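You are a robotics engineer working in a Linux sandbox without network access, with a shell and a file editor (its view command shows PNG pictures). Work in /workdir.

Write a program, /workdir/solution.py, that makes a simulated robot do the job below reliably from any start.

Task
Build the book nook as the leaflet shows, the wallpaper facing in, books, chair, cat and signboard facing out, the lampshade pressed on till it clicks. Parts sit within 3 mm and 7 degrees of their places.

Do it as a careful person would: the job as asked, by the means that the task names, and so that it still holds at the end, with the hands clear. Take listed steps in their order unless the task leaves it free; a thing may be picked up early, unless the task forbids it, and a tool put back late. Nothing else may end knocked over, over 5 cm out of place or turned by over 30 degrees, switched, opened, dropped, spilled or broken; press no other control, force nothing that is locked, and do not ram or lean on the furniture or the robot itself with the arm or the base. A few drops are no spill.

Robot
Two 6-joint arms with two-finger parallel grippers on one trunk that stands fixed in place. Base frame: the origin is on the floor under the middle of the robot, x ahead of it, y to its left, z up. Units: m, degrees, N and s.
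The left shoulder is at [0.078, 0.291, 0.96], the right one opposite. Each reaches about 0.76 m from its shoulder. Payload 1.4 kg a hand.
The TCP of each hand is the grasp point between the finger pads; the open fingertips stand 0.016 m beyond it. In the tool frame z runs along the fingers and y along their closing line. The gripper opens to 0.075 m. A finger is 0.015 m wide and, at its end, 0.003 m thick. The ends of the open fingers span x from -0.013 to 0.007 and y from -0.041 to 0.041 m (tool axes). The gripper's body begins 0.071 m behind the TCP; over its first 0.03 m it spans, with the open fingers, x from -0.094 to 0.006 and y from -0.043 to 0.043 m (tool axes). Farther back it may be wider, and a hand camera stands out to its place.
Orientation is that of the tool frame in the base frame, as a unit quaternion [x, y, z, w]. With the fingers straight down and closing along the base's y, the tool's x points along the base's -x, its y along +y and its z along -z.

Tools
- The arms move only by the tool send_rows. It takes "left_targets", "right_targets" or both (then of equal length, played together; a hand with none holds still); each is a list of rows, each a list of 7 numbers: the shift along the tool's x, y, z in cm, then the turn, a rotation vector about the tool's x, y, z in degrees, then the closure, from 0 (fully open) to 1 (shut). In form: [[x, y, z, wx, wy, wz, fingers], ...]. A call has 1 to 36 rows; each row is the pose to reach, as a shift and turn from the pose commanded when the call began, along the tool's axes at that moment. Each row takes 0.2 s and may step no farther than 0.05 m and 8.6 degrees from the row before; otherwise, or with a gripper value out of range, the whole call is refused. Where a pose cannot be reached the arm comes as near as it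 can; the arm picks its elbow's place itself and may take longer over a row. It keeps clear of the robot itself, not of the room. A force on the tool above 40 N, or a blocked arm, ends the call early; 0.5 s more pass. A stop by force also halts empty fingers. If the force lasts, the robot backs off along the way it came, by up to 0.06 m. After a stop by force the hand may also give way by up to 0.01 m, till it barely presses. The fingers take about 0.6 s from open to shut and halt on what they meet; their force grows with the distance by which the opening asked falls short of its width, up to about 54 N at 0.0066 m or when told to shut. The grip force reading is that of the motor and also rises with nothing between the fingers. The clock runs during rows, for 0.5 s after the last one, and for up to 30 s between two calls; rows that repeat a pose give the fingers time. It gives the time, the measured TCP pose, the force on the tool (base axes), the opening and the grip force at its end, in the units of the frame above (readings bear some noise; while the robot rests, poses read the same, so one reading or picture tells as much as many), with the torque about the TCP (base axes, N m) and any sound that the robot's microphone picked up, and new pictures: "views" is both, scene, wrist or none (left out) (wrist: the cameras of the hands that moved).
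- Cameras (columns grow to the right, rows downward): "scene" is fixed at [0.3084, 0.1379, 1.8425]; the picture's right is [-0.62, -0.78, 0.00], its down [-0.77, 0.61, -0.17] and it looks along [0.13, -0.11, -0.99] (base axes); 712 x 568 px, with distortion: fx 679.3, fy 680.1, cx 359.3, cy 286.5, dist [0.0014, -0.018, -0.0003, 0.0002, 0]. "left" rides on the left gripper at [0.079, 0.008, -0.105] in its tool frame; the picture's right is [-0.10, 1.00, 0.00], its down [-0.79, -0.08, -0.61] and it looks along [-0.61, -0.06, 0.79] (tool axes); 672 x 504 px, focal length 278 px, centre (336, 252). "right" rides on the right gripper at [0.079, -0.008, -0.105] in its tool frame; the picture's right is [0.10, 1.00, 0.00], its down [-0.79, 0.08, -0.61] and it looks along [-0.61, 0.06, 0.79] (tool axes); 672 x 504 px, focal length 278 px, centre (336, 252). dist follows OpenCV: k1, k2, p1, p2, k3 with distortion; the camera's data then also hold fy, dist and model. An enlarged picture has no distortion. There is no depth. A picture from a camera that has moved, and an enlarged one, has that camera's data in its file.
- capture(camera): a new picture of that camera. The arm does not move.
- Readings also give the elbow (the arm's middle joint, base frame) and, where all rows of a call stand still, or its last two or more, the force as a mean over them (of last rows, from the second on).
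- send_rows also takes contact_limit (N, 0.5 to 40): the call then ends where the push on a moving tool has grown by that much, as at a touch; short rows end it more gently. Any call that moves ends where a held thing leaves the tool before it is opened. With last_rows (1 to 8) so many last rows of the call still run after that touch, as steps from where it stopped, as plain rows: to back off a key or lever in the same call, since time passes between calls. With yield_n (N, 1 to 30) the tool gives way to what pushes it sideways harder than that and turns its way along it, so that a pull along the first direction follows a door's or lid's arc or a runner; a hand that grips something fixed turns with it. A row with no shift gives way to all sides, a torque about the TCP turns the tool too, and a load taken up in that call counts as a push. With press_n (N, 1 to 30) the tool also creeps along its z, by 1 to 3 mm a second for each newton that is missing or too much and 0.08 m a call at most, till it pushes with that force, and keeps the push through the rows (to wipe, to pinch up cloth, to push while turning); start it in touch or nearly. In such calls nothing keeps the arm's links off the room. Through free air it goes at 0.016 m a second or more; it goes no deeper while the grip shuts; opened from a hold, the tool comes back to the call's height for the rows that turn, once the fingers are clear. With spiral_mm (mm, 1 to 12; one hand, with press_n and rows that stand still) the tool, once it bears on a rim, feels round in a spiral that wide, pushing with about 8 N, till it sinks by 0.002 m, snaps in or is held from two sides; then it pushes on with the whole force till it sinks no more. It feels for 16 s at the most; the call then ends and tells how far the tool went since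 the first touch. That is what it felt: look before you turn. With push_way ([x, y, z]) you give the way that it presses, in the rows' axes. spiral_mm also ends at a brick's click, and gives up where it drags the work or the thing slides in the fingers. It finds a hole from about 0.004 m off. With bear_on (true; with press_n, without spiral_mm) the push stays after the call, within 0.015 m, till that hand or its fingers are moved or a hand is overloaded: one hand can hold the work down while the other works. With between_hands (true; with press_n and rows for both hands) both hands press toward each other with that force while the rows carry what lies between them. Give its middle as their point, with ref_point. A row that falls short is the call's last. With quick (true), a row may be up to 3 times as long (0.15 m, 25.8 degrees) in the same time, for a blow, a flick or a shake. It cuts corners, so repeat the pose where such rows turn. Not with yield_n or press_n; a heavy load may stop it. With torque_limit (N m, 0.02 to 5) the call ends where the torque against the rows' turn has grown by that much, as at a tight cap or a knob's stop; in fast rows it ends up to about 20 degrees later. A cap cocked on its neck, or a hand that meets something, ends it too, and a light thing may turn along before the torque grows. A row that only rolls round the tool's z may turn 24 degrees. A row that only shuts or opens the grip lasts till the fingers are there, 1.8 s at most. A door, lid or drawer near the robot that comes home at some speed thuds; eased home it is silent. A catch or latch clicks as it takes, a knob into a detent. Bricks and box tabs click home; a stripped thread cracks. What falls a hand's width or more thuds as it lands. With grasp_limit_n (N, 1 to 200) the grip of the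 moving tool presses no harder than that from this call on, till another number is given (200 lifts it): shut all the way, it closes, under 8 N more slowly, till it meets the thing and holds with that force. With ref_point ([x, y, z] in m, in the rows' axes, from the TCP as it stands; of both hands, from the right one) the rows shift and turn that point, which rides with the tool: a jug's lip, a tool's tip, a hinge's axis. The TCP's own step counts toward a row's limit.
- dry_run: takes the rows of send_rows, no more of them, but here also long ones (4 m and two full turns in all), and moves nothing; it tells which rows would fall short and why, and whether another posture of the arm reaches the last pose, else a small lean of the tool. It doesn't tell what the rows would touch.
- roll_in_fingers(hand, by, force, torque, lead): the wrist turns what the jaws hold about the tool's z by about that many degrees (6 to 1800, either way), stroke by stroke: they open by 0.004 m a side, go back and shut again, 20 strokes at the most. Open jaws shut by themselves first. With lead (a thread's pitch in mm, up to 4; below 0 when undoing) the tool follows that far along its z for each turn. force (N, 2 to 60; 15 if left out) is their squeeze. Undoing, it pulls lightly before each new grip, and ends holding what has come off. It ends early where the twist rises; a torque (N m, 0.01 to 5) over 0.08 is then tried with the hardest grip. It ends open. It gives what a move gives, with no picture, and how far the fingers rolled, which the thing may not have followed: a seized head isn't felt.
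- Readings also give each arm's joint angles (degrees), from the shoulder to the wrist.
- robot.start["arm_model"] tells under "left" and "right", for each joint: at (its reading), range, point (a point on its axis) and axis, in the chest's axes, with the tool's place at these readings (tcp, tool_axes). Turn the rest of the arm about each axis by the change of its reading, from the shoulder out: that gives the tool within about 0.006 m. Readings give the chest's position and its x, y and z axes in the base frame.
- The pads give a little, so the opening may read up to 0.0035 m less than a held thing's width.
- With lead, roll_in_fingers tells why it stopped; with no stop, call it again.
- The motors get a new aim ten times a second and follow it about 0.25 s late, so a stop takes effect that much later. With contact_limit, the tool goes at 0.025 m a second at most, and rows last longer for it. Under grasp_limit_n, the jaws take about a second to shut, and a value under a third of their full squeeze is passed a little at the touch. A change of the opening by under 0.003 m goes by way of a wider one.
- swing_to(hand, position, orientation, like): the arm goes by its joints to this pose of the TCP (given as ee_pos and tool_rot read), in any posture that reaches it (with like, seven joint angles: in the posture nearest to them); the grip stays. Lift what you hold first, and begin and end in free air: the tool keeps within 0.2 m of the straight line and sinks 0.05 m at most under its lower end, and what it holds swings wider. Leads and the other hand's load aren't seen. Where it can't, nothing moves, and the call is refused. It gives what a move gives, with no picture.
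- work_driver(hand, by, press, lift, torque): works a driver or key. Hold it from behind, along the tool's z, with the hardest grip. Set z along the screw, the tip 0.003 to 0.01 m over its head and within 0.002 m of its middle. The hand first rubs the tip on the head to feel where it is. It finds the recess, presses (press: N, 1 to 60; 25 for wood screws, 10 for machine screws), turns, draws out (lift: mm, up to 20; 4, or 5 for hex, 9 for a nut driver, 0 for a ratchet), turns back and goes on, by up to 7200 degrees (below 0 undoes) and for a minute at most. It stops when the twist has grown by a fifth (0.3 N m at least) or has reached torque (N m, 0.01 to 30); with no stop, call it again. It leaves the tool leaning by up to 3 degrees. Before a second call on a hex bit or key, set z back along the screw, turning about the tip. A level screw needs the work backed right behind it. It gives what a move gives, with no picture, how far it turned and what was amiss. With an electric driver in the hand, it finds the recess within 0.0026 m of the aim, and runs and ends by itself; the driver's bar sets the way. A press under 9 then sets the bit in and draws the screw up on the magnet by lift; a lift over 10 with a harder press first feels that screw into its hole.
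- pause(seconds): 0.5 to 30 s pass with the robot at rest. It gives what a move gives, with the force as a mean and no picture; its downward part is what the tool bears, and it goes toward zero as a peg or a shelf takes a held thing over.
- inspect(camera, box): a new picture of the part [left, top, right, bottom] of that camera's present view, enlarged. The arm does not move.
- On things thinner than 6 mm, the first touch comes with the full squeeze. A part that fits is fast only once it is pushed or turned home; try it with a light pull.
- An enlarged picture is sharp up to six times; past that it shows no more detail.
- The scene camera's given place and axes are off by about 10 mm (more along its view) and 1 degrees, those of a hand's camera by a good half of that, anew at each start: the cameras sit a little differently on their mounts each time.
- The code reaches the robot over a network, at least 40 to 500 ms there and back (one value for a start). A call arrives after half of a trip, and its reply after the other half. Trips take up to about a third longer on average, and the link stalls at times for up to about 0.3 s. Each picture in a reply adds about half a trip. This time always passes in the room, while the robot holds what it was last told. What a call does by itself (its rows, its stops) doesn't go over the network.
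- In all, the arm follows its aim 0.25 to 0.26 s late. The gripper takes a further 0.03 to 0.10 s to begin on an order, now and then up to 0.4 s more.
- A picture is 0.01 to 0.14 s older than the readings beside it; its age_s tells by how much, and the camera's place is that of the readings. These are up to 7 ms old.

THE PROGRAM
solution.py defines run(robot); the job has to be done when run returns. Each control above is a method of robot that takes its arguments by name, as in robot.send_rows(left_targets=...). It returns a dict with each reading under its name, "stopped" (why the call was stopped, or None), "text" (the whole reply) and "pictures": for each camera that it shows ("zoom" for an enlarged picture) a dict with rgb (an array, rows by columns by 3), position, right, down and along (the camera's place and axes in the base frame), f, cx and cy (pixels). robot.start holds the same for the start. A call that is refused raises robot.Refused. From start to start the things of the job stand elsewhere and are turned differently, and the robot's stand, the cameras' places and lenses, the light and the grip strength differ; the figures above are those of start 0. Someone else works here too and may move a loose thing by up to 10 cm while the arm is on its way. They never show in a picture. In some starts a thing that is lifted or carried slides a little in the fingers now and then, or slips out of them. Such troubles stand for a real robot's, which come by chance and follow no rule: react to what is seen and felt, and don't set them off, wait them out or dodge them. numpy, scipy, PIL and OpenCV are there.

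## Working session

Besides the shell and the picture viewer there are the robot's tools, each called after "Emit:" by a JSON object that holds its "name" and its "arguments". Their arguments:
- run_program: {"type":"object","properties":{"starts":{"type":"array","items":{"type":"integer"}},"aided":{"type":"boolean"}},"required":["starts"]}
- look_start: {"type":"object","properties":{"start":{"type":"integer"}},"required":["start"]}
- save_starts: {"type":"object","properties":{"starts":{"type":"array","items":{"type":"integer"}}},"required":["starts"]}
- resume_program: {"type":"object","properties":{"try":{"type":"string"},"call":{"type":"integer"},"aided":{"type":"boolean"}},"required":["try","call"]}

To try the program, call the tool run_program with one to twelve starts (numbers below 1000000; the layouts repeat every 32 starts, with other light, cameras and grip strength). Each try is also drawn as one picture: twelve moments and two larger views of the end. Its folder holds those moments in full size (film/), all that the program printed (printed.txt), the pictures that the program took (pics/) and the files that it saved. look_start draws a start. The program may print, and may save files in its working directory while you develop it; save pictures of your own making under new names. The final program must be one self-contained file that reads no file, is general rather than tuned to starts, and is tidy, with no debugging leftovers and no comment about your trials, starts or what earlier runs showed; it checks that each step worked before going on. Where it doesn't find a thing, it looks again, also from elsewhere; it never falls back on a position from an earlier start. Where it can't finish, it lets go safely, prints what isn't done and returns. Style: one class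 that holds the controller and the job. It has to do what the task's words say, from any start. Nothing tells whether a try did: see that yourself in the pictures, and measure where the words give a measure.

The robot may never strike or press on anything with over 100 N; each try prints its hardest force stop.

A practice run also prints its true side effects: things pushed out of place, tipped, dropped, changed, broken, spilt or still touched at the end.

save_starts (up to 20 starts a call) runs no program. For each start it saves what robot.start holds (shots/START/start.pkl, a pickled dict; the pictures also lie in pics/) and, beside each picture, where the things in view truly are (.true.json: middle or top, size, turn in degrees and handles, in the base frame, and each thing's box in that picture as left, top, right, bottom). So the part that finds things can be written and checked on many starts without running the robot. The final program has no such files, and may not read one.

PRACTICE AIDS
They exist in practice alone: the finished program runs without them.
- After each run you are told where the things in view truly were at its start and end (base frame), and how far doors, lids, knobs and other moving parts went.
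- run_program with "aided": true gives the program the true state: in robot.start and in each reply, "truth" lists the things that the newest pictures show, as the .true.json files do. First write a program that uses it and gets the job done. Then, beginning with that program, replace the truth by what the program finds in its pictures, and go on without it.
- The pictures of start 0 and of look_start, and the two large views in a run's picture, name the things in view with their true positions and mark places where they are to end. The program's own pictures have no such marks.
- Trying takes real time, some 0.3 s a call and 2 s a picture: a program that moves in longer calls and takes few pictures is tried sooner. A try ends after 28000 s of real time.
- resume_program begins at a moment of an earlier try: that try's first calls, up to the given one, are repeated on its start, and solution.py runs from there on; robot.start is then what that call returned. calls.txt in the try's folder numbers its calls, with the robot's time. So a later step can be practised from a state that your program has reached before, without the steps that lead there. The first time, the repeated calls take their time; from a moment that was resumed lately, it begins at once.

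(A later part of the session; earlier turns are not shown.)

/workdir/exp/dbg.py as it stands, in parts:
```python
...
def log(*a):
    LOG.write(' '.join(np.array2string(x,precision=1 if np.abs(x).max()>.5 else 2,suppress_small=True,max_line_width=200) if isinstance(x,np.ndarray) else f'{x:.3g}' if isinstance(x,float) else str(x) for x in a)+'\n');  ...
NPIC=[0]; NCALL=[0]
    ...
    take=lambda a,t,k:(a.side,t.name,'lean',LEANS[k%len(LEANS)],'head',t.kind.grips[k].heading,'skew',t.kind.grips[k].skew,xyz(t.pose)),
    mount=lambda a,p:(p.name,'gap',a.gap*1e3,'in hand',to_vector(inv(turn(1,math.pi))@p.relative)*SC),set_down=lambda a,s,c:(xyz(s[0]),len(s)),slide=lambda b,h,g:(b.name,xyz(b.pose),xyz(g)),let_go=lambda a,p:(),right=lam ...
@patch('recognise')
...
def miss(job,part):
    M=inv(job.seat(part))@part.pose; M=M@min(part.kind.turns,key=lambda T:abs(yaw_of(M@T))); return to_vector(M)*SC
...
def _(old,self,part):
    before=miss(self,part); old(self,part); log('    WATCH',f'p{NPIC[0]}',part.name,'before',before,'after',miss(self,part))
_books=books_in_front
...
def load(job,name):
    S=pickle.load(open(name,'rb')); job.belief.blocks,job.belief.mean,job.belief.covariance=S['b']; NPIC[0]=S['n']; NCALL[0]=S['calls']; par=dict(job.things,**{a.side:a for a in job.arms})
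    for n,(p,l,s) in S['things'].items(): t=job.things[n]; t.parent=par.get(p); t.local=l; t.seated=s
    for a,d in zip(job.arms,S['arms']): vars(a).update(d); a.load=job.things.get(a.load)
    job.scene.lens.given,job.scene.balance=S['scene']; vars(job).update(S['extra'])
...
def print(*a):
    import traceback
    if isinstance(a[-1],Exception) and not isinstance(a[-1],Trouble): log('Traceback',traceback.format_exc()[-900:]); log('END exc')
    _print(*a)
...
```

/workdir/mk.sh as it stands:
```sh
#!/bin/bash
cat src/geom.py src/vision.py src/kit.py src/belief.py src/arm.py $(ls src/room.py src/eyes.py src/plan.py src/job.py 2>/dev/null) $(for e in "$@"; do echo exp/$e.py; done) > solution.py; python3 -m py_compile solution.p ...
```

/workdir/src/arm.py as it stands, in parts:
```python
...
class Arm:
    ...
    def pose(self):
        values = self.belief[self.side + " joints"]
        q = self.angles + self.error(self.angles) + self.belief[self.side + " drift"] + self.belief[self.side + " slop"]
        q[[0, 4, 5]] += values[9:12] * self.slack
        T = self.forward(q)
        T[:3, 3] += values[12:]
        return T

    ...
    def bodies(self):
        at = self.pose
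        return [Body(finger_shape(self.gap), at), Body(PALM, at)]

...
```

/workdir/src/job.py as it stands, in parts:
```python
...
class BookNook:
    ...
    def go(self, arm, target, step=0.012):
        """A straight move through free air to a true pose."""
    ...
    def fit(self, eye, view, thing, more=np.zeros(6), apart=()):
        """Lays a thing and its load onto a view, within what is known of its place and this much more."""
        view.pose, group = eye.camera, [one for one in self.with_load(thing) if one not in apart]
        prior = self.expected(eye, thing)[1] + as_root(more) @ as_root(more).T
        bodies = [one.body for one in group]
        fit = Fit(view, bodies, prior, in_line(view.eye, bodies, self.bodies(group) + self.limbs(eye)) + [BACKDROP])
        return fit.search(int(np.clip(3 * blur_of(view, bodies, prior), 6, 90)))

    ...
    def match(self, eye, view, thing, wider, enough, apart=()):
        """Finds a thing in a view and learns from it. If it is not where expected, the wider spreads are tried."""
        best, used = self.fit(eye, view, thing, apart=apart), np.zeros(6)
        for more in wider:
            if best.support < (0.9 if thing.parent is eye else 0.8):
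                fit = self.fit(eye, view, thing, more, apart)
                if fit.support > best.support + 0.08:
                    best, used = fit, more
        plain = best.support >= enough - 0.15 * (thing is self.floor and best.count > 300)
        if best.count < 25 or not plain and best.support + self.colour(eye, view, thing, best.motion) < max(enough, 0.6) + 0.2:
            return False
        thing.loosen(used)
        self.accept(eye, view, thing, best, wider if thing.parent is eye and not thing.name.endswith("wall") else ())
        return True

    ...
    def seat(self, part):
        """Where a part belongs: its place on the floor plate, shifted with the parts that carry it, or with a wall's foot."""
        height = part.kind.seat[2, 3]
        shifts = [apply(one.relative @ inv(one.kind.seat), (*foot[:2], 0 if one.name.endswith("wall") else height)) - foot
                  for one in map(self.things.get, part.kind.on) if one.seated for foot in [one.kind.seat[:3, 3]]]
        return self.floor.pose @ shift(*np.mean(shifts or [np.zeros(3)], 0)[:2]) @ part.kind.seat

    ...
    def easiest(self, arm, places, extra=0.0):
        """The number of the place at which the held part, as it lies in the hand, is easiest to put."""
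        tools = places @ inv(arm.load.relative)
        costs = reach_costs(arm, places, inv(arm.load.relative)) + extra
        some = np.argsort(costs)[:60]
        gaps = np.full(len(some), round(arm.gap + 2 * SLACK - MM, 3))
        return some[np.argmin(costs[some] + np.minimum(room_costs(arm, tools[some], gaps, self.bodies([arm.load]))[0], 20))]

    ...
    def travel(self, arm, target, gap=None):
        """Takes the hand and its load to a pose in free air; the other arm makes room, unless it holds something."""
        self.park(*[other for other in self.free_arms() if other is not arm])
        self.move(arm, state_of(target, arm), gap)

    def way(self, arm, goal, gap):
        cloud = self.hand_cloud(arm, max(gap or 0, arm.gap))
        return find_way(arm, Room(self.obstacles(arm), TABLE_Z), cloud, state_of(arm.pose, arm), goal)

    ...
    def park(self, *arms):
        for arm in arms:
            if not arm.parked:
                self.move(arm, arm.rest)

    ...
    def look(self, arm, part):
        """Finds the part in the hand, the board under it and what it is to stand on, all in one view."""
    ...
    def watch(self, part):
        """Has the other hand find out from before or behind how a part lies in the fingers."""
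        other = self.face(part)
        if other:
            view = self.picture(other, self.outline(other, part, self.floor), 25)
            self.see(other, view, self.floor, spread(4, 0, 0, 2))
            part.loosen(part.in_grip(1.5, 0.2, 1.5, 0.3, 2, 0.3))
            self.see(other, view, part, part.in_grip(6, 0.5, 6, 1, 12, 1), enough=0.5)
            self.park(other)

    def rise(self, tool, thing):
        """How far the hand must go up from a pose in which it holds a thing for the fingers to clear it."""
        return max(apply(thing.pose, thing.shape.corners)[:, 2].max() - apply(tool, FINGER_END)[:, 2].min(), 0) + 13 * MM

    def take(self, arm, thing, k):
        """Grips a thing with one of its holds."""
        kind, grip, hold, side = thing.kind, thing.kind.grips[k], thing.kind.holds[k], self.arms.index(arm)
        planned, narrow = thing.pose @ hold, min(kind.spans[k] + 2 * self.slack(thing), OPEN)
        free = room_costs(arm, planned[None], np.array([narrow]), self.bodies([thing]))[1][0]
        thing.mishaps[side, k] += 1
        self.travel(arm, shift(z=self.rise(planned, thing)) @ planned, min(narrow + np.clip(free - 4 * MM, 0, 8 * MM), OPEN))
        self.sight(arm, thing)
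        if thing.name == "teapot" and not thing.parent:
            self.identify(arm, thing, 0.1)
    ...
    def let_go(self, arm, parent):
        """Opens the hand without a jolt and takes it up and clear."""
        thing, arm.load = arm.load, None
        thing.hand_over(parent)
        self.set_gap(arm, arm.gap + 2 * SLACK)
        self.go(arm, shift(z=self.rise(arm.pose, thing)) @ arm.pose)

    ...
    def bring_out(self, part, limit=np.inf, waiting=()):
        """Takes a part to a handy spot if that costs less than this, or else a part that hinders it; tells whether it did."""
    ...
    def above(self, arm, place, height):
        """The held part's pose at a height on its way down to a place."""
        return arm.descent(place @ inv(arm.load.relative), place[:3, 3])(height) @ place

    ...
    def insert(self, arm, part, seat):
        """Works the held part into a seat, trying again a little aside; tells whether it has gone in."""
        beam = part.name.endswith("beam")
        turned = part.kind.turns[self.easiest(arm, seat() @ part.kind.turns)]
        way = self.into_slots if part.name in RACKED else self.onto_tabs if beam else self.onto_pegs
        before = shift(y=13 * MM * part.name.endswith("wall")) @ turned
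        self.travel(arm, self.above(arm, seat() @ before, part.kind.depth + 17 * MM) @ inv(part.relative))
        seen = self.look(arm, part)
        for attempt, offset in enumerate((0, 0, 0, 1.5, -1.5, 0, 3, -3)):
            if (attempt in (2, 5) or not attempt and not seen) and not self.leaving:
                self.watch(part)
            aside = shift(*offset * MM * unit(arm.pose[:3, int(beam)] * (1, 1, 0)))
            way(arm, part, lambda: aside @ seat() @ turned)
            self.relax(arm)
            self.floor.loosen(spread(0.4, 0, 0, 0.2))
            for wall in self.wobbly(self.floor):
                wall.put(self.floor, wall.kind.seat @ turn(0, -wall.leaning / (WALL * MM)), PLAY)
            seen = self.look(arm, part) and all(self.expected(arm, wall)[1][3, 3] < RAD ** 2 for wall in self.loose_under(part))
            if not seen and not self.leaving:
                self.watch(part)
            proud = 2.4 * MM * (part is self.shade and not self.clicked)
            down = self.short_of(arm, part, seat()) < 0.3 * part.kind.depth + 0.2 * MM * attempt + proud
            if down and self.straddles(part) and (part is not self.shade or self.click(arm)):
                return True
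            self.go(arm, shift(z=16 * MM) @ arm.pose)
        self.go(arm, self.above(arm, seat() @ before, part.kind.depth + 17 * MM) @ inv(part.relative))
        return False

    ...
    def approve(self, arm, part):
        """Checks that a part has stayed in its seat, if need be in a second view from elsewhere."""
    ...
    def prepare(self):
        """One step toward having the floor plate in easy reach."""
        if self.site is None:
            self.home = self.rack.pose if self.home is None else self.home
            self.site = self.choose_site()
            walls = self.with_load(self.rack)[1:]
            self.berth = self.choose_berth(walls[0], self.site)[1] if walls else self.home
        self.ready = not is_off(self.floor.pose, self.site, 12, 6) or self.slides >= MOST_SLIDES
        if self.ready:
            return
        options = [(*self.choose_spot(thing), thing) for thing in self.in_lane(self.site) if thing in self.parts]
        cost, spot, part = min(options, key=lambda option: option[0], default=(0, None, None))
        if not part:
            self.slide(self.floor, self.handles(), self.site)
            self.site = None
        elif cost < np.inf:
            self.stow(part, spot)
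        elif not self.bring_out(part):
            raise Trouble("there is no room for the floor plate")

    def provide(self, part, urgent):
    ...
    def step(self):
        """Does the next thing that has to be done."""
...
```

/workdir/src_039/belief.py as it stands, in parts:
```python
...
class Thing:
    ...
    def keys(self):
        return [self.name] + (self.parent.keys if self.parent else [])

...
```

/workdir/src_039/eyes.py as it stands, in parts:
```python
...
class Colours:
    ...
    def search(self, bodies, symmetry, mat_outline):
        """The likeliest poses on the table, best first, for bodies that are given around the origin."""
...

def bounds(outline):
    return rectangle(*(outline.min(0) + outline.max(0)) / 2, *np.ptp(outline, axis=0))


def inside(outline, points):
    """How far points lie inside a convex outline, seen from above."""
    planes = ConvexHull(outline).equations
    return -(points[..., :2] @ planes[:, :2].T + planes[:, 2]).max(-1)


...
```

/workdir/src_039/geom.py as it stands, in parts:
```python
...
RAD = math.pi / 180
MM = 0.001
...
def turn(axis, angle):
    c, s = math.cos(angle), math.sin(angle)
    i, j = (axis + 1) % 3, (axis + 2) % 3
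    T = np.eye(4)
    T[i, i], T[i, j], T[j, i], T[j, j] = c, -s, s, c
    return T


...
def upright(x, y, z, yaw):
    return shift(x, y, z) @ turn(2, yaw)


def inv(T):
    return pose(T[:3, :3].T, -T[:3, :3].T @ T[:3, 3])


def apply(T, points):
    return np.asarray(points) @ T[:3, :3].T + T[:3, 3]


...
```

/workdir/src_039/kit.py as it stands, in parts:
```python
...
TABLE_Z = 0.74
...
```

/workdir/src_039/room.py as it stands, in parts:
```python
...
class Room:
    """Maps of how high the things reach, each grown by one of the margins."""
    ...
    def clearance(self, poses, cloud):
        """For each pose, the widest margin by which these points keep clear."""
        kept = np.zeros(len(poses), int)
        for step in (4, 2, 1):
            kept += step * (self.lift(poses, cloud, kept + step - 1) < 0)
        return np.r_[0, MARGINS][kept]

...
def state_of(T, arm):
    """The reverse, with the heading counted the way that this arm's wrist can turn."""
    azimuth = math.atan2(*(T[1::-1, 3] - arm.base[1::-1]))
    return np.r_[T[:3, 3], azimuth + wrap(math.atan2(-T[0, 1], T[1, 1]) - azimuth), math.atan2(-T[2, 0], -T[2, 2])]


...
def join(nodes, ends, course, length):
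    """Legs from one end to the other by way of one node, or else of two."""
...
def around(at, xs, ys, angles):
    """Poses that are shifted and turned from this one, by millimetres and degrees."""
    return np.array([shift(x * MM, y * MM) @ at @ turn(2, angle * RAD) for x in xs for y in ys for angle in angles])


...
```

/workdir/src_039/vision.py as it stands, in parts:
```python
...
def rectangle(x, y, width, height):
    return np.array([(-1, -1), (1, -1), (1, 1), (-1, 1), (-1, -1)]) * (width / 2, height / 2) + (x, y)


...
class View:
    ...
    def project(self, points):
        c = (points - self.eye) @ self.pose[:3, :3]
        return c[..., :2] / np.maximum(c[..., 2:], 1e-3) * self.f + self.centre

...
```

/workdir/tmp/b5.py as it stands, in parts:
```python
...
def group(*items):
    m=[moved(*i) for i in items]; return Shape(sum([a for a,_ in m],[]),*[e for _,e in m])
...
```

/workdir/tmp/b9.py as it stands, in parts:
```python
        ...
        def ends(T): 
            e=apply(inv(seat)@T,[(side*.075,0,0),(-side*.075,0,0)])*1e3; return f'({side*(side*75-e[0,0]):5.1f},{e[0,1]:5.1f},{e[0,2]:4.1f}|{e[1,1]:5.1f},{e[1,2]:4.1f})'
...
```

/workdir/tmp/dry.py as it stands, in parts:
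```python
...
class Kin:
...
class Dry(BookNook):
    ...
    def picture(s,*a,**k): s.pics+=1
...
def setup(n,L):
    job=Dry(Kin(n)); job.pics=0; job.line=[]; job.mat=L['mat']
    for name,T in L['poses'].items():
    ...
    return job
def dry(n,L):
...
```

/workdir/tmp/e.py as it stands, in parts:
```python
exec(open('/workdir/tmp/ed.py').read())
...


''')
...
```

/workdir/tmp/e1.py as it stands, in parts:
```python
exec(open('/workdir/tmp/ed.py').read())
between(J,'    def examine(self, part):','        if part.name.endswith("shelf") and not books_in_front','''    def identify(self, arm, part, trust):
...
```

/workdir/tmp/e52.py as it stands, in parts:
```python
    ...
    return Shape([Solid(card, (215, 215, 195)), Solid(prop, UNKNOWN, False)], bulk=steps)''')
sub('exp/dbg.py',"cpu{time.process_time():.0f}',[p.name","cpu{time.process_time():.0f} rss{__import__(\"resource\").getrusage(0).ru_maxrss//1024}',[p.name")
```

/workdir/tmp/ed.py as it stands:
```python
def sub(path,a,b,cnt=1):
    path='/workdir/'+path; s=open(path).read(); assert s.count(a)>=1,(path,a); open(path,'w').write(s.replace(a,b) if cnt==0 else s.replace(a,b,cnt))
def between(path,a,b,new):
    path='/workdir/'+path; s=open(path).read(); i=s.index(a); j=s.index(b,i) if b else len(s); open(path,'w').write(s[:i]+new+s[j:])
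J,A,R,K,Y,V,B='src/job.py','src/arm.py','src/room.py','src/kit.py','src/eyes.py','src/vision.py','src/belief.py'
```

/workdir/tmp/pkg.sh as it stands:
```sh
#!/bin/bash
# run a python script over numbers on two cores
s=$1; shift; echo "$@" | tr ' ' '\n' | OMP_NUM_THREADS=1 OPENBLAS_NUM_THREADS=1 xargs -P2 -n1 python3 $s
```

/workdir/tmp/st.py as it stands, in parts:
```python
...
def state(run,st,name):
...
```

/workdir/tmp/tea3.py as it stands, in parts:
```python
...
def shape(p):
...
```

```bash
cd /workdir; cp -r src src_039b; cat > tmp/e40.py <<'E'
exec(open('/workdir/tmp/ed.py').read())
sub(Y,'''def bounds(outline):''','''def whole_mat(view, outline):
    """Corners of the whole mat, if the view cuts off one of its ends."""
    frame = turn(2, ((cv2.minAreaRect(np.float32(outline))[2] + 45) % 90 - 45) * RAD)
    (near, right), (_, left) = (end(outline @ frame[:2, :2], axis=0) for end in (np.min, np.max))
    beyond = [[(near + x, y, TABLE_Z) for x in np.linspace(0, MAT_DEPTH, 30)] for y in (right - 0.03, left + 0.03)]
    right_shows, left_shows = (view.inside(view.project(apply(frame, points))).any() for points in beyond)
    if right_shows != left_shows:
        right, left = (right, right + MAT_WIDTH) if right_shows else (left - MAT_WIDTH, left)
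    return rectangle(near + MAT_DEPTH / 2, (left + right) / 2, MAT_DEPTH, left - right) @ frame[:2, :2].T


def bounds(outline):''')
sub(J,'''        elif not self.bring_out(part):
            raise''','''        elif not self.bring_out(part):
            self.mat, self.site = whole_mat(self.picture(self.scene), self.mat), None
            raise''')
sub(J,'''        """Finds a thing in a view and learns from it. If it is not where expected, the wider spreads are tried."""
''','''        """Finds a thing in a view and learns from it. If it is not where expected, the wider spreads are tried.

        The farther a held thing seems to have slid, the better that has to fit.
        """
''')
sub(J,'''                if fit.support > best.support + 0.08:
''','''                slid = (thing.parent is eye) * np.linalg.norm(fit.vector[:3] - best.vector[:3]) / MM
                if fit.support > best.support + np.interp(slid, (5, 12), (0.08, 0.18)):
''')
sub(J,'''        """Has the other hand find out from before or behind how a part lies in the fingers."""''',
'''        """Has the other hand find out from before or behind how a part lies in the fingers, and tells whether it could."""''')
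sub(J,'''            self.park(other)

    def rise''','''            self.park(other)
        return bool(other)

    def hold_out(self, arm, part):
        """Takes the held part to free air between the arms, to be watched there, and brings it back."""
        back, middles = arm.pose, [upright(0.42, arm.base[1] / 6, TABLE_Z + z, 0) for z in (0.06, 0.11, 0.17, 0.2)]
        places = np.concatenate([around(at, (-80, -40, 0, 40), (-40, 0, 40), (-25, 0, 25, 155, 180, 205)) for at in middles])
        places = places[Room(self.bodies([part])).clearance(places, part.kind.cloud) > 0.025]
        there = places[self.easiest(arm, places, 3 * places[:, 2, 3])] @ inv(part.relative)
        if self.way(arm, state_of(there, arm), None) is not None:
            self.travel(arm, there)
            self.watch(part)
            self.travel(arm, back)

    def rise''')
sub(J,'''            if (attempt in (2, 5) or not attempt and not seen) and not self.leaving:
                self.watch(part)
''','''            if (attempt in (2, 5) or not attempt and not seen) and not self.leaving and not self.watch(part) and attempt == 5:
                self.go(arm, clear() @ inv(part.relative))
                self.hold_out(arm, part)
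                self.look(arm, part)
''')
sub(J,'''        self.travel(arm, self.above(arm, seat() @ before, part.kind.depth + 17 * MM) @ inv(part.relative))
        seen =''','''
        def clear():
            return self.above(arm, seat() @ before, part.kind.depth + 17 * MM)

        self.travel(arm, clear() @ inv(part.relative))
        seen =''')
sub(J,'''        self.go(arm, self.above(arm, seat() @ before, part.kind.depth + 17 * MM) @ inv(part.relative))
        return False''','''        self.go(arm, clear() @ inv(part.relative))
        return False''')
E
python3 tmp/e40.py; grep -n "TABLE_Z *=\|TABLE_Z,.*=\|TABLE_Z" src/kit.py src/geom.py | head -3; grep -n "def clearance" -A14 src/room.py; cat tmp/dry.py | head -70; cat tmp/new.py
```

```text
src/kit.py:5:TABLE_Z = 0.74
62:    def clearance(self, poses, cloud):
63-        """For each pose, the widest margin by which these points keep clear."""
64-        kept = np.zeros(len(poses), int)
65-        for step in (4, 2, 1):
66-            kept += step * (self.lift(poses, cloud, kept + step - 1) < 0)
67-        return np.r_[0, MARGINS][kept]
68-
69-    def in_sight(self, eyes, points, short=8 * MM):
70-        """Whether the lines from the eyes are free up to a little short of the points."""
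71-        eyes, points = np.broadcast_arrays(eyes, points)
72-        lines = np.zeros((len(eyes), 4, 4))
73-        lines[:, :3, 3] = points + short * unit(eyes - points)
74-        lines[:, :3, 0] = eyes - lines[:, :3, 3]
75-        return self.lift(lines, np.outer(np.linspace(0, 1, 50) ** 2, (1, 0, 0)), 0) < 0
76-
# kinematic dry run of the plan with perfect sight
exec(open('/workdir/tmp/new.py').read())
class Kin:
    class Refused(Exception): pass
    def __init__(s,n): s.start=pickle.load(open(f'/workdir/shots/{n if os.path.exists(f"/workdir/shots/{n}") else 0}/start.pkl','rb')); s.t=0
Arm.bend=lambda *a:np.zeros(6); Arm.learn_lag=lambda *a:None
class Dry(BookNook):
    def send(s,arm,aims,closure=None):
        arm.closure=arm.closure if closure is None else closure
        arm.aim=aims[-1]; arm.angles=arm.solve(arm.aim)[0]; s.clicked|=arm.load is not None and arm.load.name=='lampshade' and abs(arm.load.pose[2,3]-.817)<.002; s.robot.t+=.2*len(aims)+.7
        arm.gap=max(OPEN*(1-arm.closure),getattr(arm,'width',0) if arm.closure==1 else 0)
    def picture(s,*a,**k): s.pics+=1
    def outline(s,*a): pass
    def identify(s,*a): pass
    def see(s,*a,**k): return True
    def take(s,arm,thing,k):
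        g=thing.kind.grips[k]; arm.width=g.width; c=s.hold_costs(thing,thing.pose,s.bodies([thing]))[s.arms.index(arm),k]
        s.line.append(f'{thing.name[:8]} {arm.side[0]} l{LEANS[k%len(LEANS)]:.0f} c{c:.1f}'+(f' sk{g.skew}' if g.skew else '')); super().take(arm,thing,k)
    def square_up(s,arm,thing,grip):
        g=SimpleNamespace(**dict(vars(grip),skew=0)); super().square_up(arm,thing,g)
    def drag(s,arm,board,goal): s.push(arm,board,[(goal,1)],step=.006)
    def mount(s,arm,part):
        at=s.seat(part)@part.kind.turns; at=at[s.easiest(arm,at)]; tool=at@inv(part.relative)
        s.line[-1]+=f'+{reach_costs(arm,at[None],inv(part.relative),part.kind.way_in)[0]:.1f}+{room_costs(arm,tool[None],np.array([arm.gap+.008]),s.bodies([part]))[0][0]:.1f}'; super().mount(arm,part)
    def set_down(s,arm,spots,c): s.line[-1]+=f' STOW{spots[0,:2,3]}'; super().set_down(arm,spots,c)
    def slide(s,b,h,goal): a=b.pose; super().slide(b,h,goal); s.line[-1]+=f' SLIDE{a[:2,3]}{yaw_of(a)/RAD:.0f}>{goal[:2,3]}{yaw_of(goal)/RAD:.0f} '
if os.environ.get('FAST'): Dry.way=lambda s,arm,goal,gap: goal[None]
def layout(n):
    L=layout0(n); P=L['poses']
    if abs(yaw_of(P['small rack'])/RAD+90)>90: P['small rack']=P['small rack']@turn(2,math.pi)
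    if P['leaflet'][1,3]<-.3: P['leaflet']=upright(.76,-.03,TABLE_Z,-90*RAD)
    return L
def layout0(n):
    fs=sorted(glob.glob(f'/workdir/runs/*_start{n}/end.pkl'))
    for f in fs[::-1]:
        L=pickle.load(open(f,'rb'))['layout']
        if len(L['poses'])==23 and 'get_to_know ok' in open(f[:-7]+'log.txt').read(): return L
    L=pickle.load(open(f'/workdir/tmp/lay{n}.pkl','rb')); return L
def setup(n,L):
    job=Dry(Kin(n)); job.pics=0; job.line=[]; job.mat=L['mat']
    for name,T in L['poses'].items():
        if name in RACKED: r,x,y=RACKED[name]; job.things[name].put(job.things[r],shift(x*MM,y*MM),spread(1,1,1,1))
        else: job.things[name].put(None,upright(*T[:2,3],TABLE_Z-job.things[name].shape.low[2],yaw_of(T)),spread(1,1,1,1))
    for arm in job.arms: arm.friction*=0; arm.lag*=0; job.send(arm,[poses_of(arm.rest)])
    return job
def dry(n,L):
    job=setup(n,L); t0=time.time()
    try:
        for _ in range(60):
            if all(p.seated for p in job.parts): break
            job.step()
        r='ok'
    except Trouble as e: r='FAIL '+str(e)
    return job,f'{n} {r} sim {job.robot.t:.0f}s pics {job.pics} cpu {time.time()-t0:.0f}s'
if __name__=='__main__':
    for n in map(int,sys.argv[1:]):
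        job,r=dry(n,layout(n)); print(r,'\n   ',' | '.join(l for l in job.line if os.environ.get('ALL') or any(w in l for w in('SLIDE','STOW','window','picture','clock','bea','front'))),flush=True)
import sys,pickle,time,glob,json,os
for f in ['geom','vision','kit','belief','arm','room','eyes','job']: exec(compile(open(f'/workdir/src/{f}.py').read(),f'/workdir/src/{f}.py','exec'))
sys.path.insert(0,'/workdir/tmp'); from mont import mont
np.set_printoptions(precision=2,suppress=True,linewidth=170)
class Fake:
    def __init__(s,n): s.start=pickle.load(open(f'/workdir/shots/{n}/start.pkl','rb'))
class Scene:
    """offline robot with scene zooms from tiles"""
    def __init__(s,n,run='012'):
        s.D=D=pickle.load(open(f'/workdir/runs/{run}_start{n}/D.pkl','rb')); s.start=D['start']; s.truth=D['start']['truth']; s.calls=0
        W=D['whole']; h,w=W['rgb'].shape[:2]; s.big=np.zeros((4*h,4*w,3),np.uint8); base=View(W)
        for b,p,_ in D['tiles']:
            v=View(p); xs,ys=np.meshgrid(np.arange(4*b[0],4*b[2]),np.arange(4*b[1],4*b[3]))
            px=v.project(base.eye+base.rays(np.stack([(xs+.5)/4-.5,(ys+.5)/4-.5],-1))).astype(np.float32)
            s.big[ys,xs]=cv2.remap(p['rgb'],px[...,0],px[...,1],cv2.INTER_LINEAR,borderMode=cv2.BORDER_REPLICATE)
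    def inspect(s,camera,box):
        s.calls+=1; W=dict(s.D['whole']); h,w=W['rgb'].shape[:2]; k=w/(box[2]-box[0])
        if k>1.01:
            M=np.array([[4/k,0,4*box[0]+2/k-.5],[0,4/k,4*box[1]+2/k-.5]]); src=s.big if k>3 else cv2.GaussianBlur(s.big,(0,0),1.6/k)
            W.update(rgb=cv2.warpAffine(src,M,(w,h),flags=cv2.INTER_CUBIC|cv2.WARP_INVERSE_MAP,borderMode=cv2.BORDER_REPLICATE),f=W['f']*k,cx=(W['cx']-box[0])*k,cy=(W['cy']-box[1])*k)
        return {'pictures':{'zoom':W}}
```

```bash
cd /workdir; sed -i 's/^TABLE_Z = 0.74/TABLE_Z, MAT_DEPTH, MAT_WIDTH = 0.74, 0.7, 1.2/' src/kit.py; grep -n "^MARGINS" src/room.py; cat > tmp/t15.py <<'E'
import re,glob,numpy as np
for f in sorted(glob.glob('/workdir/runs/03[789]_start*/log.txt')):
    last=None; held=None
    for i,l in enumerate(open(f)):
        m=re.search(r'> take (\w)\w+ (.*) lean',l)
        if m: held=m.group(2)
        if '> let_go' in l: held=None
        m=re.match(r'\s+fit (p\d+) (\w) (.*) (\d\.\d\d) n(\d+) d \[(.*?)\]',l)
        if not m: continue
        key=m.group(1),m.group(3); s=float(m.group(4)); d=np.array(m.group(6).split(),float)[:3]
        if key!=last: best=(s,d); last=key; continue
        sl=np.linalg.norm(d-best[1])
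        if s>best[0]+.08:
            if sl>5 and held and m.group(2)!='s' and (key[1]==held or key[1] in('floor','wall rack')): print(f.split('/')[3],key,'held',held,best[0],s,d,'REJ' if s<=best[0]+np.interp(sl,(5,12),(.08,.18)) else '')
            best=(s,d)
E
python3 tmp/t15.py | grep -v "'floor'\|'wall rack'" | head -70; echo; python3 tmp/t15.py | grep "'floor'\|'wall rack'" | grep REJ | head -20
```

```text
5:MARGINS = np.array([1.5, 3, 5, 8, 12, 19, 30]) * MM
037_start64 ('p193', 'back beam') held back beam 0.01 0.11 [-0.4 13.8  0.8] REJ
037_start68 ('p201', 'picture wall') held picture wall 0.62 0.84 [-0.8  0.1 -5.1] 
037_start70 ('p207', 'clock wall') held clock wall 0.23 0.94 [ 3.9 -1.6 -1.8] 
038_start23 ('p169', 'picture wall') held picture wall 0.73 0.99 [-9.   0.  -9.9] 
038_start25 ('p199', 'signboard') held signboard 0.8 0.91 [ 1.9 -0.6 -7.9] 
038_start25 ('p210', 'signboard') held signboard 0.32 0.98 [ 0.5 -1.   8.4] 
039_start105 ('p69', 'green shelf') held green shelf 0.43 0.59 [-1.7 -5.7  1.5] 
039_start106 ('p187', 'cat') held cat 0.68 0.78 [ -0.8  -0.9 -13.3] REJ
039_start106 ('p190', 'cat') held cat 0.75 0.9 [ 5.7  0.7 -1.5] 

038_start27 ('p55', 'floor') held floor 0.1 0.2 [  0.8 -15.2  -0.9] REJ
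039_start105 ('p97', 'floor') held blue shelf 0.13 0.31 [22.1 -7.1 -9.5] REJ
039_start106 ('p365', 'floor') held cat 0.21 0.36 [11.   5.2  5. ] REJ
```

```bash
cd /workdir; cat > tmp/t16.py <<'E'
exec(open('/workdir/tmp/st.py').read())
for f in sorted(glob.glob('/workdir/runs/03[89]_start*/end.pkl')):
    run,st=f.split('/')[3].split('_start')
    job=state(run,st,'end.pkl'); js=json.load(open(os.path.dirname(f)+'/pics/000_scene.json'))
    lens=job.scene.lens
    if st=='101': print(js,type(lens),vars(lens).keys())
    lens.pose=job.scene.camera
    lens.f=np.array([js.get('f',js.get('fx'))]*2,float); lens.centre=np.array([js['cx'],js['cy']],float); lens.size=np.array(cv2.imread(os.path.dirname(f)+'/pics/000_scene.png').shape[1::-1])
    m=whole_mat(lens,job.mat); print(st,job.mat.min(0),job.mat.max(0),'->',m.min(0),m.max(0))
E
timeout 250 python3 tmp/t16.py
```

```text
21 [ 0.25 -0.35] [0.95 0.85] -> [ 0.24 -0.36] [0.95 0.85]
22 [ 0.28 -0.4 ] [1.   0.75] -> [ 0.27 -0.4 ] [1.   0.81]
23 [ 0.25 -0.36] [0.95 0.84] -> [ 0.25 -0.36] [0.96 0.84]
24 [ 0.25 -0.36] [0.95 0.84] -> [ 0.25 -0.36] [0.95 0.84]
25 [ 0.24 -0.33] [0.97 0.89] -> [ 0.24 -0.33] [0.97 0.89]
26 [ 0.23 -0.38] [0.94 0.83] -> [ 0.23 -0.39] [0.97 0.84]
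27 [ 0.29 -0.37] [1.   0.84] -> [ 0.29 -0.37] [1.   0.84]
28 [ 0.29 -0.33] [1.02 0.74] -> [ 0.29 -0.33] [1.02 0.89]
29 [ 0.24 -0.35] [0.95 0.86] -> [ 0.24 -0.35] [0.95 0.86]
30 [ 0.24 -0.35] [0.95 0.85] -> [ 0.24 -0.35] [0.95 0.86]
31 [ 0.34 -0.36] [1.05 0.68] -> [ 0.34 -0.36] [1.05 0.84]
{'position': [0.3412, 0.8566, 1.1454], 'right': [-0.9867, -0.1628, 0.0], 'down': [-0.0607, 0.3681, -0.9278], 'along': [0.151, -0.9154, -0.3731], 'f': 735.7, 'cx': 359.3, 'cy': 286.5, 'fy': 736.6, 'dist': [0.0014, -0.018, -0.0003, 0.0002, 0], 'model': 'radial', 'age_s': 0.021} <class '__main__.View'> dict_keys(['rgb', 'given', 'pose', 'f', 'centre', 'size', 'balance', 'smooth'])
101 [ 0.31 -0.4 ] [0.87 0.48] -> [ 0.3 -0.4] [1.01 0.8 ]
105 [ 0.29 -0.35] [1.01 0.66] -> [ 0.28 -0.35] [1.02 0.87]
106 [ 0.28 -0.42] [1.   0.79] -> [ 0.28 -0.43] [0.99 0.79]
108 [ 0.24 -0.35] [0.95 0.83] -> [ 0.23 -0.35] [0.96 0.86]
109 [ 0.22 -0.3 ] [0.96 0.78] -> [ 0.21 -0.3 ] [0.96 0.93]
78 [ 0.29 -0.41] [0.99 0.8 ] -> [ 0.29 -0.41] [1.  0.8]
81 [ 0.34 -0.43] [1.06 0.69] -> [ 0.34 -0.43] [1.07 0.78]
91 [ 0.29 -0.37] [1.   0.78] -> [ 0.29 -0.37] [1.   0.84]
93 [ 0.24 -0.35] [0.95 0.85] -> [ 0.24 -0.36] [0.95 0.85]
98 [ 0.34 -0.37] [1.05 0.73] -> [ 0.34 -0.37] [1.06 0.84]
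```

```bash
cd /workdir; cat > tmp/t17.py <<'E'
import sys; sys.argv=sys.argv[:1]
exec(open('/workdir/tmp/dry.py').read().split("if __name__")[0])
L=pickle.load(open('/workdir/runs/039_start101/s0094.pkl','rb'))['layout']
job=setup(101,L); t0=time.time()
whole_mat=lambda v,m: rectangle(.655,.2,.7,1.2)
for _ in range(70):
    if all(p.seated for p in job.parts): print('ok'); break
    try: job.step()
    except Trouble as e: print('T',e,len(job.line))
print(time.time()-t0,' | '.join(job.line))
E
FAST=1 timeout 400 python3 tmp/t17.py
```

```text
T there is no room for the floor plate 1
ok
40.242669343948364 front be l l15 c0.2 STOW[0.55 0.4 ] | back bea l l8 c0.2 STOW[0.4  0.49] | floor l l15 c0.3 SLIDE[0.52 0.03]-89>[0.39 0.04]-89  | red shel r l22 c0.3+0.2+0.0 | green sh r l22 c0.2+0.3+0.0 | blue she r l30 c1.2+0.2+0.1 | pot plan r l43 c1.4+0.0+1.1 | lamp sta r l38 c0.5+0.0+0.0 | lampshad r l15 c0.0+0.0+0.0 | armchair r l15 c0.1 STOW[ 0.55 -0.35] | armchair r l50 c1.8+0.3+0.9 | footstoo r l-8 c0.3+0.3+0.1 | table le r l-8 c0.3+0.3+0.1 | table di r l-8 c0.3+0.3+0.2 | teapot r l30 c0.4+0.0+1.2 | railing l l8 c0.3+0.1+0.1 | cat l l15 c0.4+0.2+0.1 | window w l l30 c0.9+0.3+0.0 | picture  l l15 c0.3+0.1+0.0 | clock wa l l8 c0.2 SLIDE[0.53 0.25]-73>[0.52 0.25]-89  | clock wa l l22 c0.5+0.2+0.0 | back bea l l15 c0.0+0.2+1.1 | front be l l15 c0.1+0.2+0.0 | signboar l l8 c0.3+0.1+0.0
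```

```bash
cd /workdir; cat > tmp/t18.py <<'E'
import sys; sys.argv=sys.argv[:1]
exec(open('/workdir/tmp/dry.py').read().split("if __name__")[0])
def go(run,st,name,only=None):
    job=Dry(Kin(32)); job.pics=0; job.line=['']; S=pickle.load(open(f'/workdir/runs/{run}_start{st}/{name}','rb'))
    job.belief.blocks,job.belief.mean,job.belief.covariance=S['b']; par=dict(job.things,**{a.side:a for a in job.arms})
    for n,(p,l,s) in S['things'].items(): t=job.things[n]; t.parent=par.get(p); t.local=l; t.seated=s
    for a,d in zip(job.arms,S['arms']): vars(a).update(d); a.load=job.things.get(a.load)
    vars(job).update(S['extra'])
    ow=job.watch
    def watch(part):
        r=ow(part); print('   watch',part.name,part.pose[:3,3],r); return r
    job.watch=watch
    def mount(arm,part):
        at=job.seat(part)@part.kind.turns; at=at[job.easiest(arm,at)]
        job.travel(arm,job.above(arm,at,part.kind.depth+17*MM)@inv(part.relative)); t=time.time()
        print(part.name,arm.side); job.watch(part); job.hold_out(arm,part); print('   ',round(time.time()-t,1),'s')
        job.go(arm,at@inv(part.relative)); job.let_go(arm,job.floor); job.approve(arm,part)
    job.mount=mount
    for _ in range(30):
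        if all(p.seated for p in job.parts): break
        job.step()
go('039',106,'s0335.pkl')
E
timeout 300 python3 tmp/t18.py
```

```text
table leg left
   watch table leg [ 0.41 -0.03  0.77] False
   watch table leg [0.38 0.09 0.79] True
    0.4 s
table disc right
   watch table disc [ 0.41 -0.03  0.79] True
   watch table disc [ 0.34 -0.09  0.8 ] True
    0.5 s
teapot right
   watch teapot [ 0.41 -0.03  0.8 ] True
   watch teapot [ 0.34 -0.01  0.8 ] True
    0.5 s
railing left
   watch railing [ 0.39 -0.12  0.77] True
   watch railing [0.42 0.09 0.79] True
    0.5 s
cat left
   watch cat [ 0.36 -0.03  0.77] True
   watch cat [0.46 0.09 0.79] True
    0.4 s
window wall left
   watch window wall [ 0.48 -0.03  0.77] True
   watch window wall [0.46 0.09 0.8 ] True
    0.4 s
picture wall left
   watch picture wall [0.4  0.   0.78] True
    1.1 s
clock wall right
   watch clock wall [ 0.46 -0.12  0.77] True
   watch clock wall [ 0.38 -0.09  0.85] False
    0.3 s
back beam left
   watch back beam [ 0.47 -0.04  0.9 ] False
   watch back beam [0.46 0.09 0.84] True
    0.3 s
front beam left
   watch front beam [ 0.39 -0.08  0.91] False
   watch front beam [0.46 0.09 0.84] True
    0.3 s
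signboard left
   watch signboard [ 0.39 -0.08  0.9 ] False
   watch signboard [0.34 0.09 0.79] True
    0.3 s
```

```bash
cd /workdir; cat > tmp/e41.py <<'E'
exec(open('/workdir/tmp/ed.py').read())
sub(J,'''            if (attempt in (2, 5) or not attempt and not seen) and not self.leaving and not self.watch(part) and attempt == 5:
''','''            doubtful = (attempt in (2, 5) or not attempt and not seen) and not self.leaving
            if doubtful and not self.watch(part) and attempt == 5:
''')
sub('exp/dbg.py',"old(self,part); log('    WATCH',f'p{NPIC[0]}',part.name,'before',before,'after',miss(self,part))","r=old(self,part); log('    WATCH',r,f'p{NPIC[0]}',part.name,'before',before,'after',miss(self,part)); return r")
sub('exp/dbg.py',"let_go=lambda a,p:(),","let_go=lambda a,p:(),hold_out=lambda a,p:(p.name,),")
E
python3 tmp/e41.py; awk 'length>130{print FILENAME": "FNR}' src/*.py; for r in 037 038 039; do for d in runs/${r}_start*; do echo $d $(stat -c %y $d/p00[23].jpg 2>/dev/null| head -1 | cut -c12-19) $(stat -c %y $d/log.txt | cut -c12-19) $(stat -c %y $d/calls.txt | cut -c12-19) $(tail -1 $d/log.txt | cut -c1-50); done; done; nproc; (FAST=1 timeout 200 tmp/pkg.sh tmp/dry.py 20 | cut -c1-300)
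```

```text
runs/037_start14 19:09:06 19:23:39 00:00:00 END t542 c267 p117 cpu102 rss203 ['armchair', 'foo
runs/037_start15 19:09:09 20:26:16 00:00:00 END t2326 c1037 p345 cpu164 rss202 []
runs/037_start19 19:09:49 19:41:58 00:00:00 END t1115 c604 p226 cpu102 rss202 []
runs/037_start20 19:10:00 19:49:49 00:00:00 END t1339 c693 p282 cpu119 rss521 []
runs/037_start21 19:10:44 19:11:04 00:00:00 END t11 c12 p8 cpu6 rss206 ['red shelf', 'green sh
runs/037_start49 19:10:42 19:35:53 00:00:00 END t954 c519 p207 cpu86 rss205 ['clock wall', 'ba
runs/037_start64 19:10:40 19:38:27 00:00:00 END t1002 c569 p216 cpu88 rss206 []
runs/037_start68 19:10:36 19:50:04 00:00:00 END t1266 c644 p241 cpu114 rss204 []
runs/037_start70 19:09:08 19:46:13 00:00:00 END t1301 c650 p242 cpu93 rss206 []
runs/037_start71 19:09:07 19:45:04 00:00:00 END t1098 c575 p217 cpu103 rss260 []
runs/037_start72 19:09:56 19:50:31 00:00:00 END t1290 c732 p263 cpu114 rss203 []
runs/037_start75 19:09:52 19:57:56 00:00:00 END t1726 c705 p254 cpu152 rss202 []
runs/038_start21 21:54:23 22:27:59 00:00:00 END t1037 c590 p251 cpu141 rss225 []
runs/038_start22 21:52:52 22:22:14 00:00:00 END t987 c526 p200 cpu94 rss204 []
runs/038_start23 21:54:28 22:24:47 00:00:00 END t994 c537 p205 cpu104 rss207 []
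runs/038_start24 21:52:55 22:26:11 00:00:00 END t1111 c549 p210 cpu101 rss218 []
runs/038_start25 21:52:54 22:27:23 00:00:00 END t1077 c573 p213 cpu100 rss214 []
runs/038_start26 21:53:31 22:21:51 00:00:00 END t956 c528 p198 cpu102 rss214 []
runs/038_start27 21:54:25 22:35:53 00:00:00 END t1553 c675 p357 cpu300 rss812 ['teapot', 'rail
runs/038_start28 21:53:40 22:32:43 00:00:00 END t1139 c625 p222 cpu111 rss203 []
runs/038_start29 21:53:35 22:34:11 00:00:00 END t1421 c567 p227 cpu168 rss211 ['back beam', 'f
runs/038_start30 21:52:54 22:21:33 00:00:00 END t945 c516 p199 cpu95 rss207 []
runs/038_start31 21:53:40 22:19:29 00:00:00 END t868 c503 p197 cpu86 rss200 []
runs/039_start101 23:10:08 23:16:19 00:00:00 END t279 c119 p74 cpu65 rss261 ['red shelf', 'gree
runs/039_start105 23:08:39 23:33:31 00:00:00 END t1059 c591 p234 cpu115 rss221 []
runs/039_start106 23:10:04 23:57:31 00:00:00 END t2264 c1150 p387 cpu167 rss231 ['cat', 'window
runs/039_start108 23:08:41 23:42:56 00:00:00 END t1504 c702 p248 cpu127 rss202 []
runs/039_start109 23:09:22 23:32:12 00:00:00 END t1038 c509 p200 cpu93 rss204 []
runs/039_start78 23:09:22 23:33:38 00:00:00 END t1098 c539 p204 cpu91 rss207 []
runs/039_start81 23:08:41 23:31:51 00:00:00 END t1008 c562 p216 cpu90 rss203 []
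runs/039_start91 23:09:19 23:36:47 00:00:00 END t1317 c672 p250 cpu116 rss205 []
runs/039_start93 23:08:40 23:34:29 00:00:00 END t1169 c554 p211 cpu104 rss209 []
runs/039_start98 23:09:22 23:37:45 00:00:00 END t1218 c669 p248 cpu122 rss207 []
2
20 ok sim 530s pics 158 cpu 36s 
    front be l l8 c0.2 STOW[0.52 0.46] | back bea l l8 c0.2 STOW[0.43 0.55] | floor l l15 c0.3 SLIDE[0.52 0.08]-80>[0.37 0.07]-92  | armchair r l43 c1.0 STOW[ 0.55 -0.05] | clock wa l l8 c0.2 SLIDE[0.55 0.3 ]-127>[0.49 0.3 ]-82  | window w l l15 c0.4+0.4+0.0 | picture  l l8 c0.3+0.1+0.0 | clock wa l
```

```bash
cd /workdir; ./mk.sh; rm -rf src_040; cp -r src src_040; cp solution.py sol_040.py; grep -n "open(\|pickle\|log(" solution.py | head; python3 -m pyflakes solution.py 2>/dev/null | head; wc -l solution.py
```

```text
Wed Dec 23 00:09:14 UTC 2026
209:    return np.log(np.asarray(rgb, np.float32) + 8)
364:        return 60 * np.log(1 + self.match(found, step, sigma).max(1) / 0.15).mean() - 0.5 * v @ self.prior @ v
2753 solution.py
```

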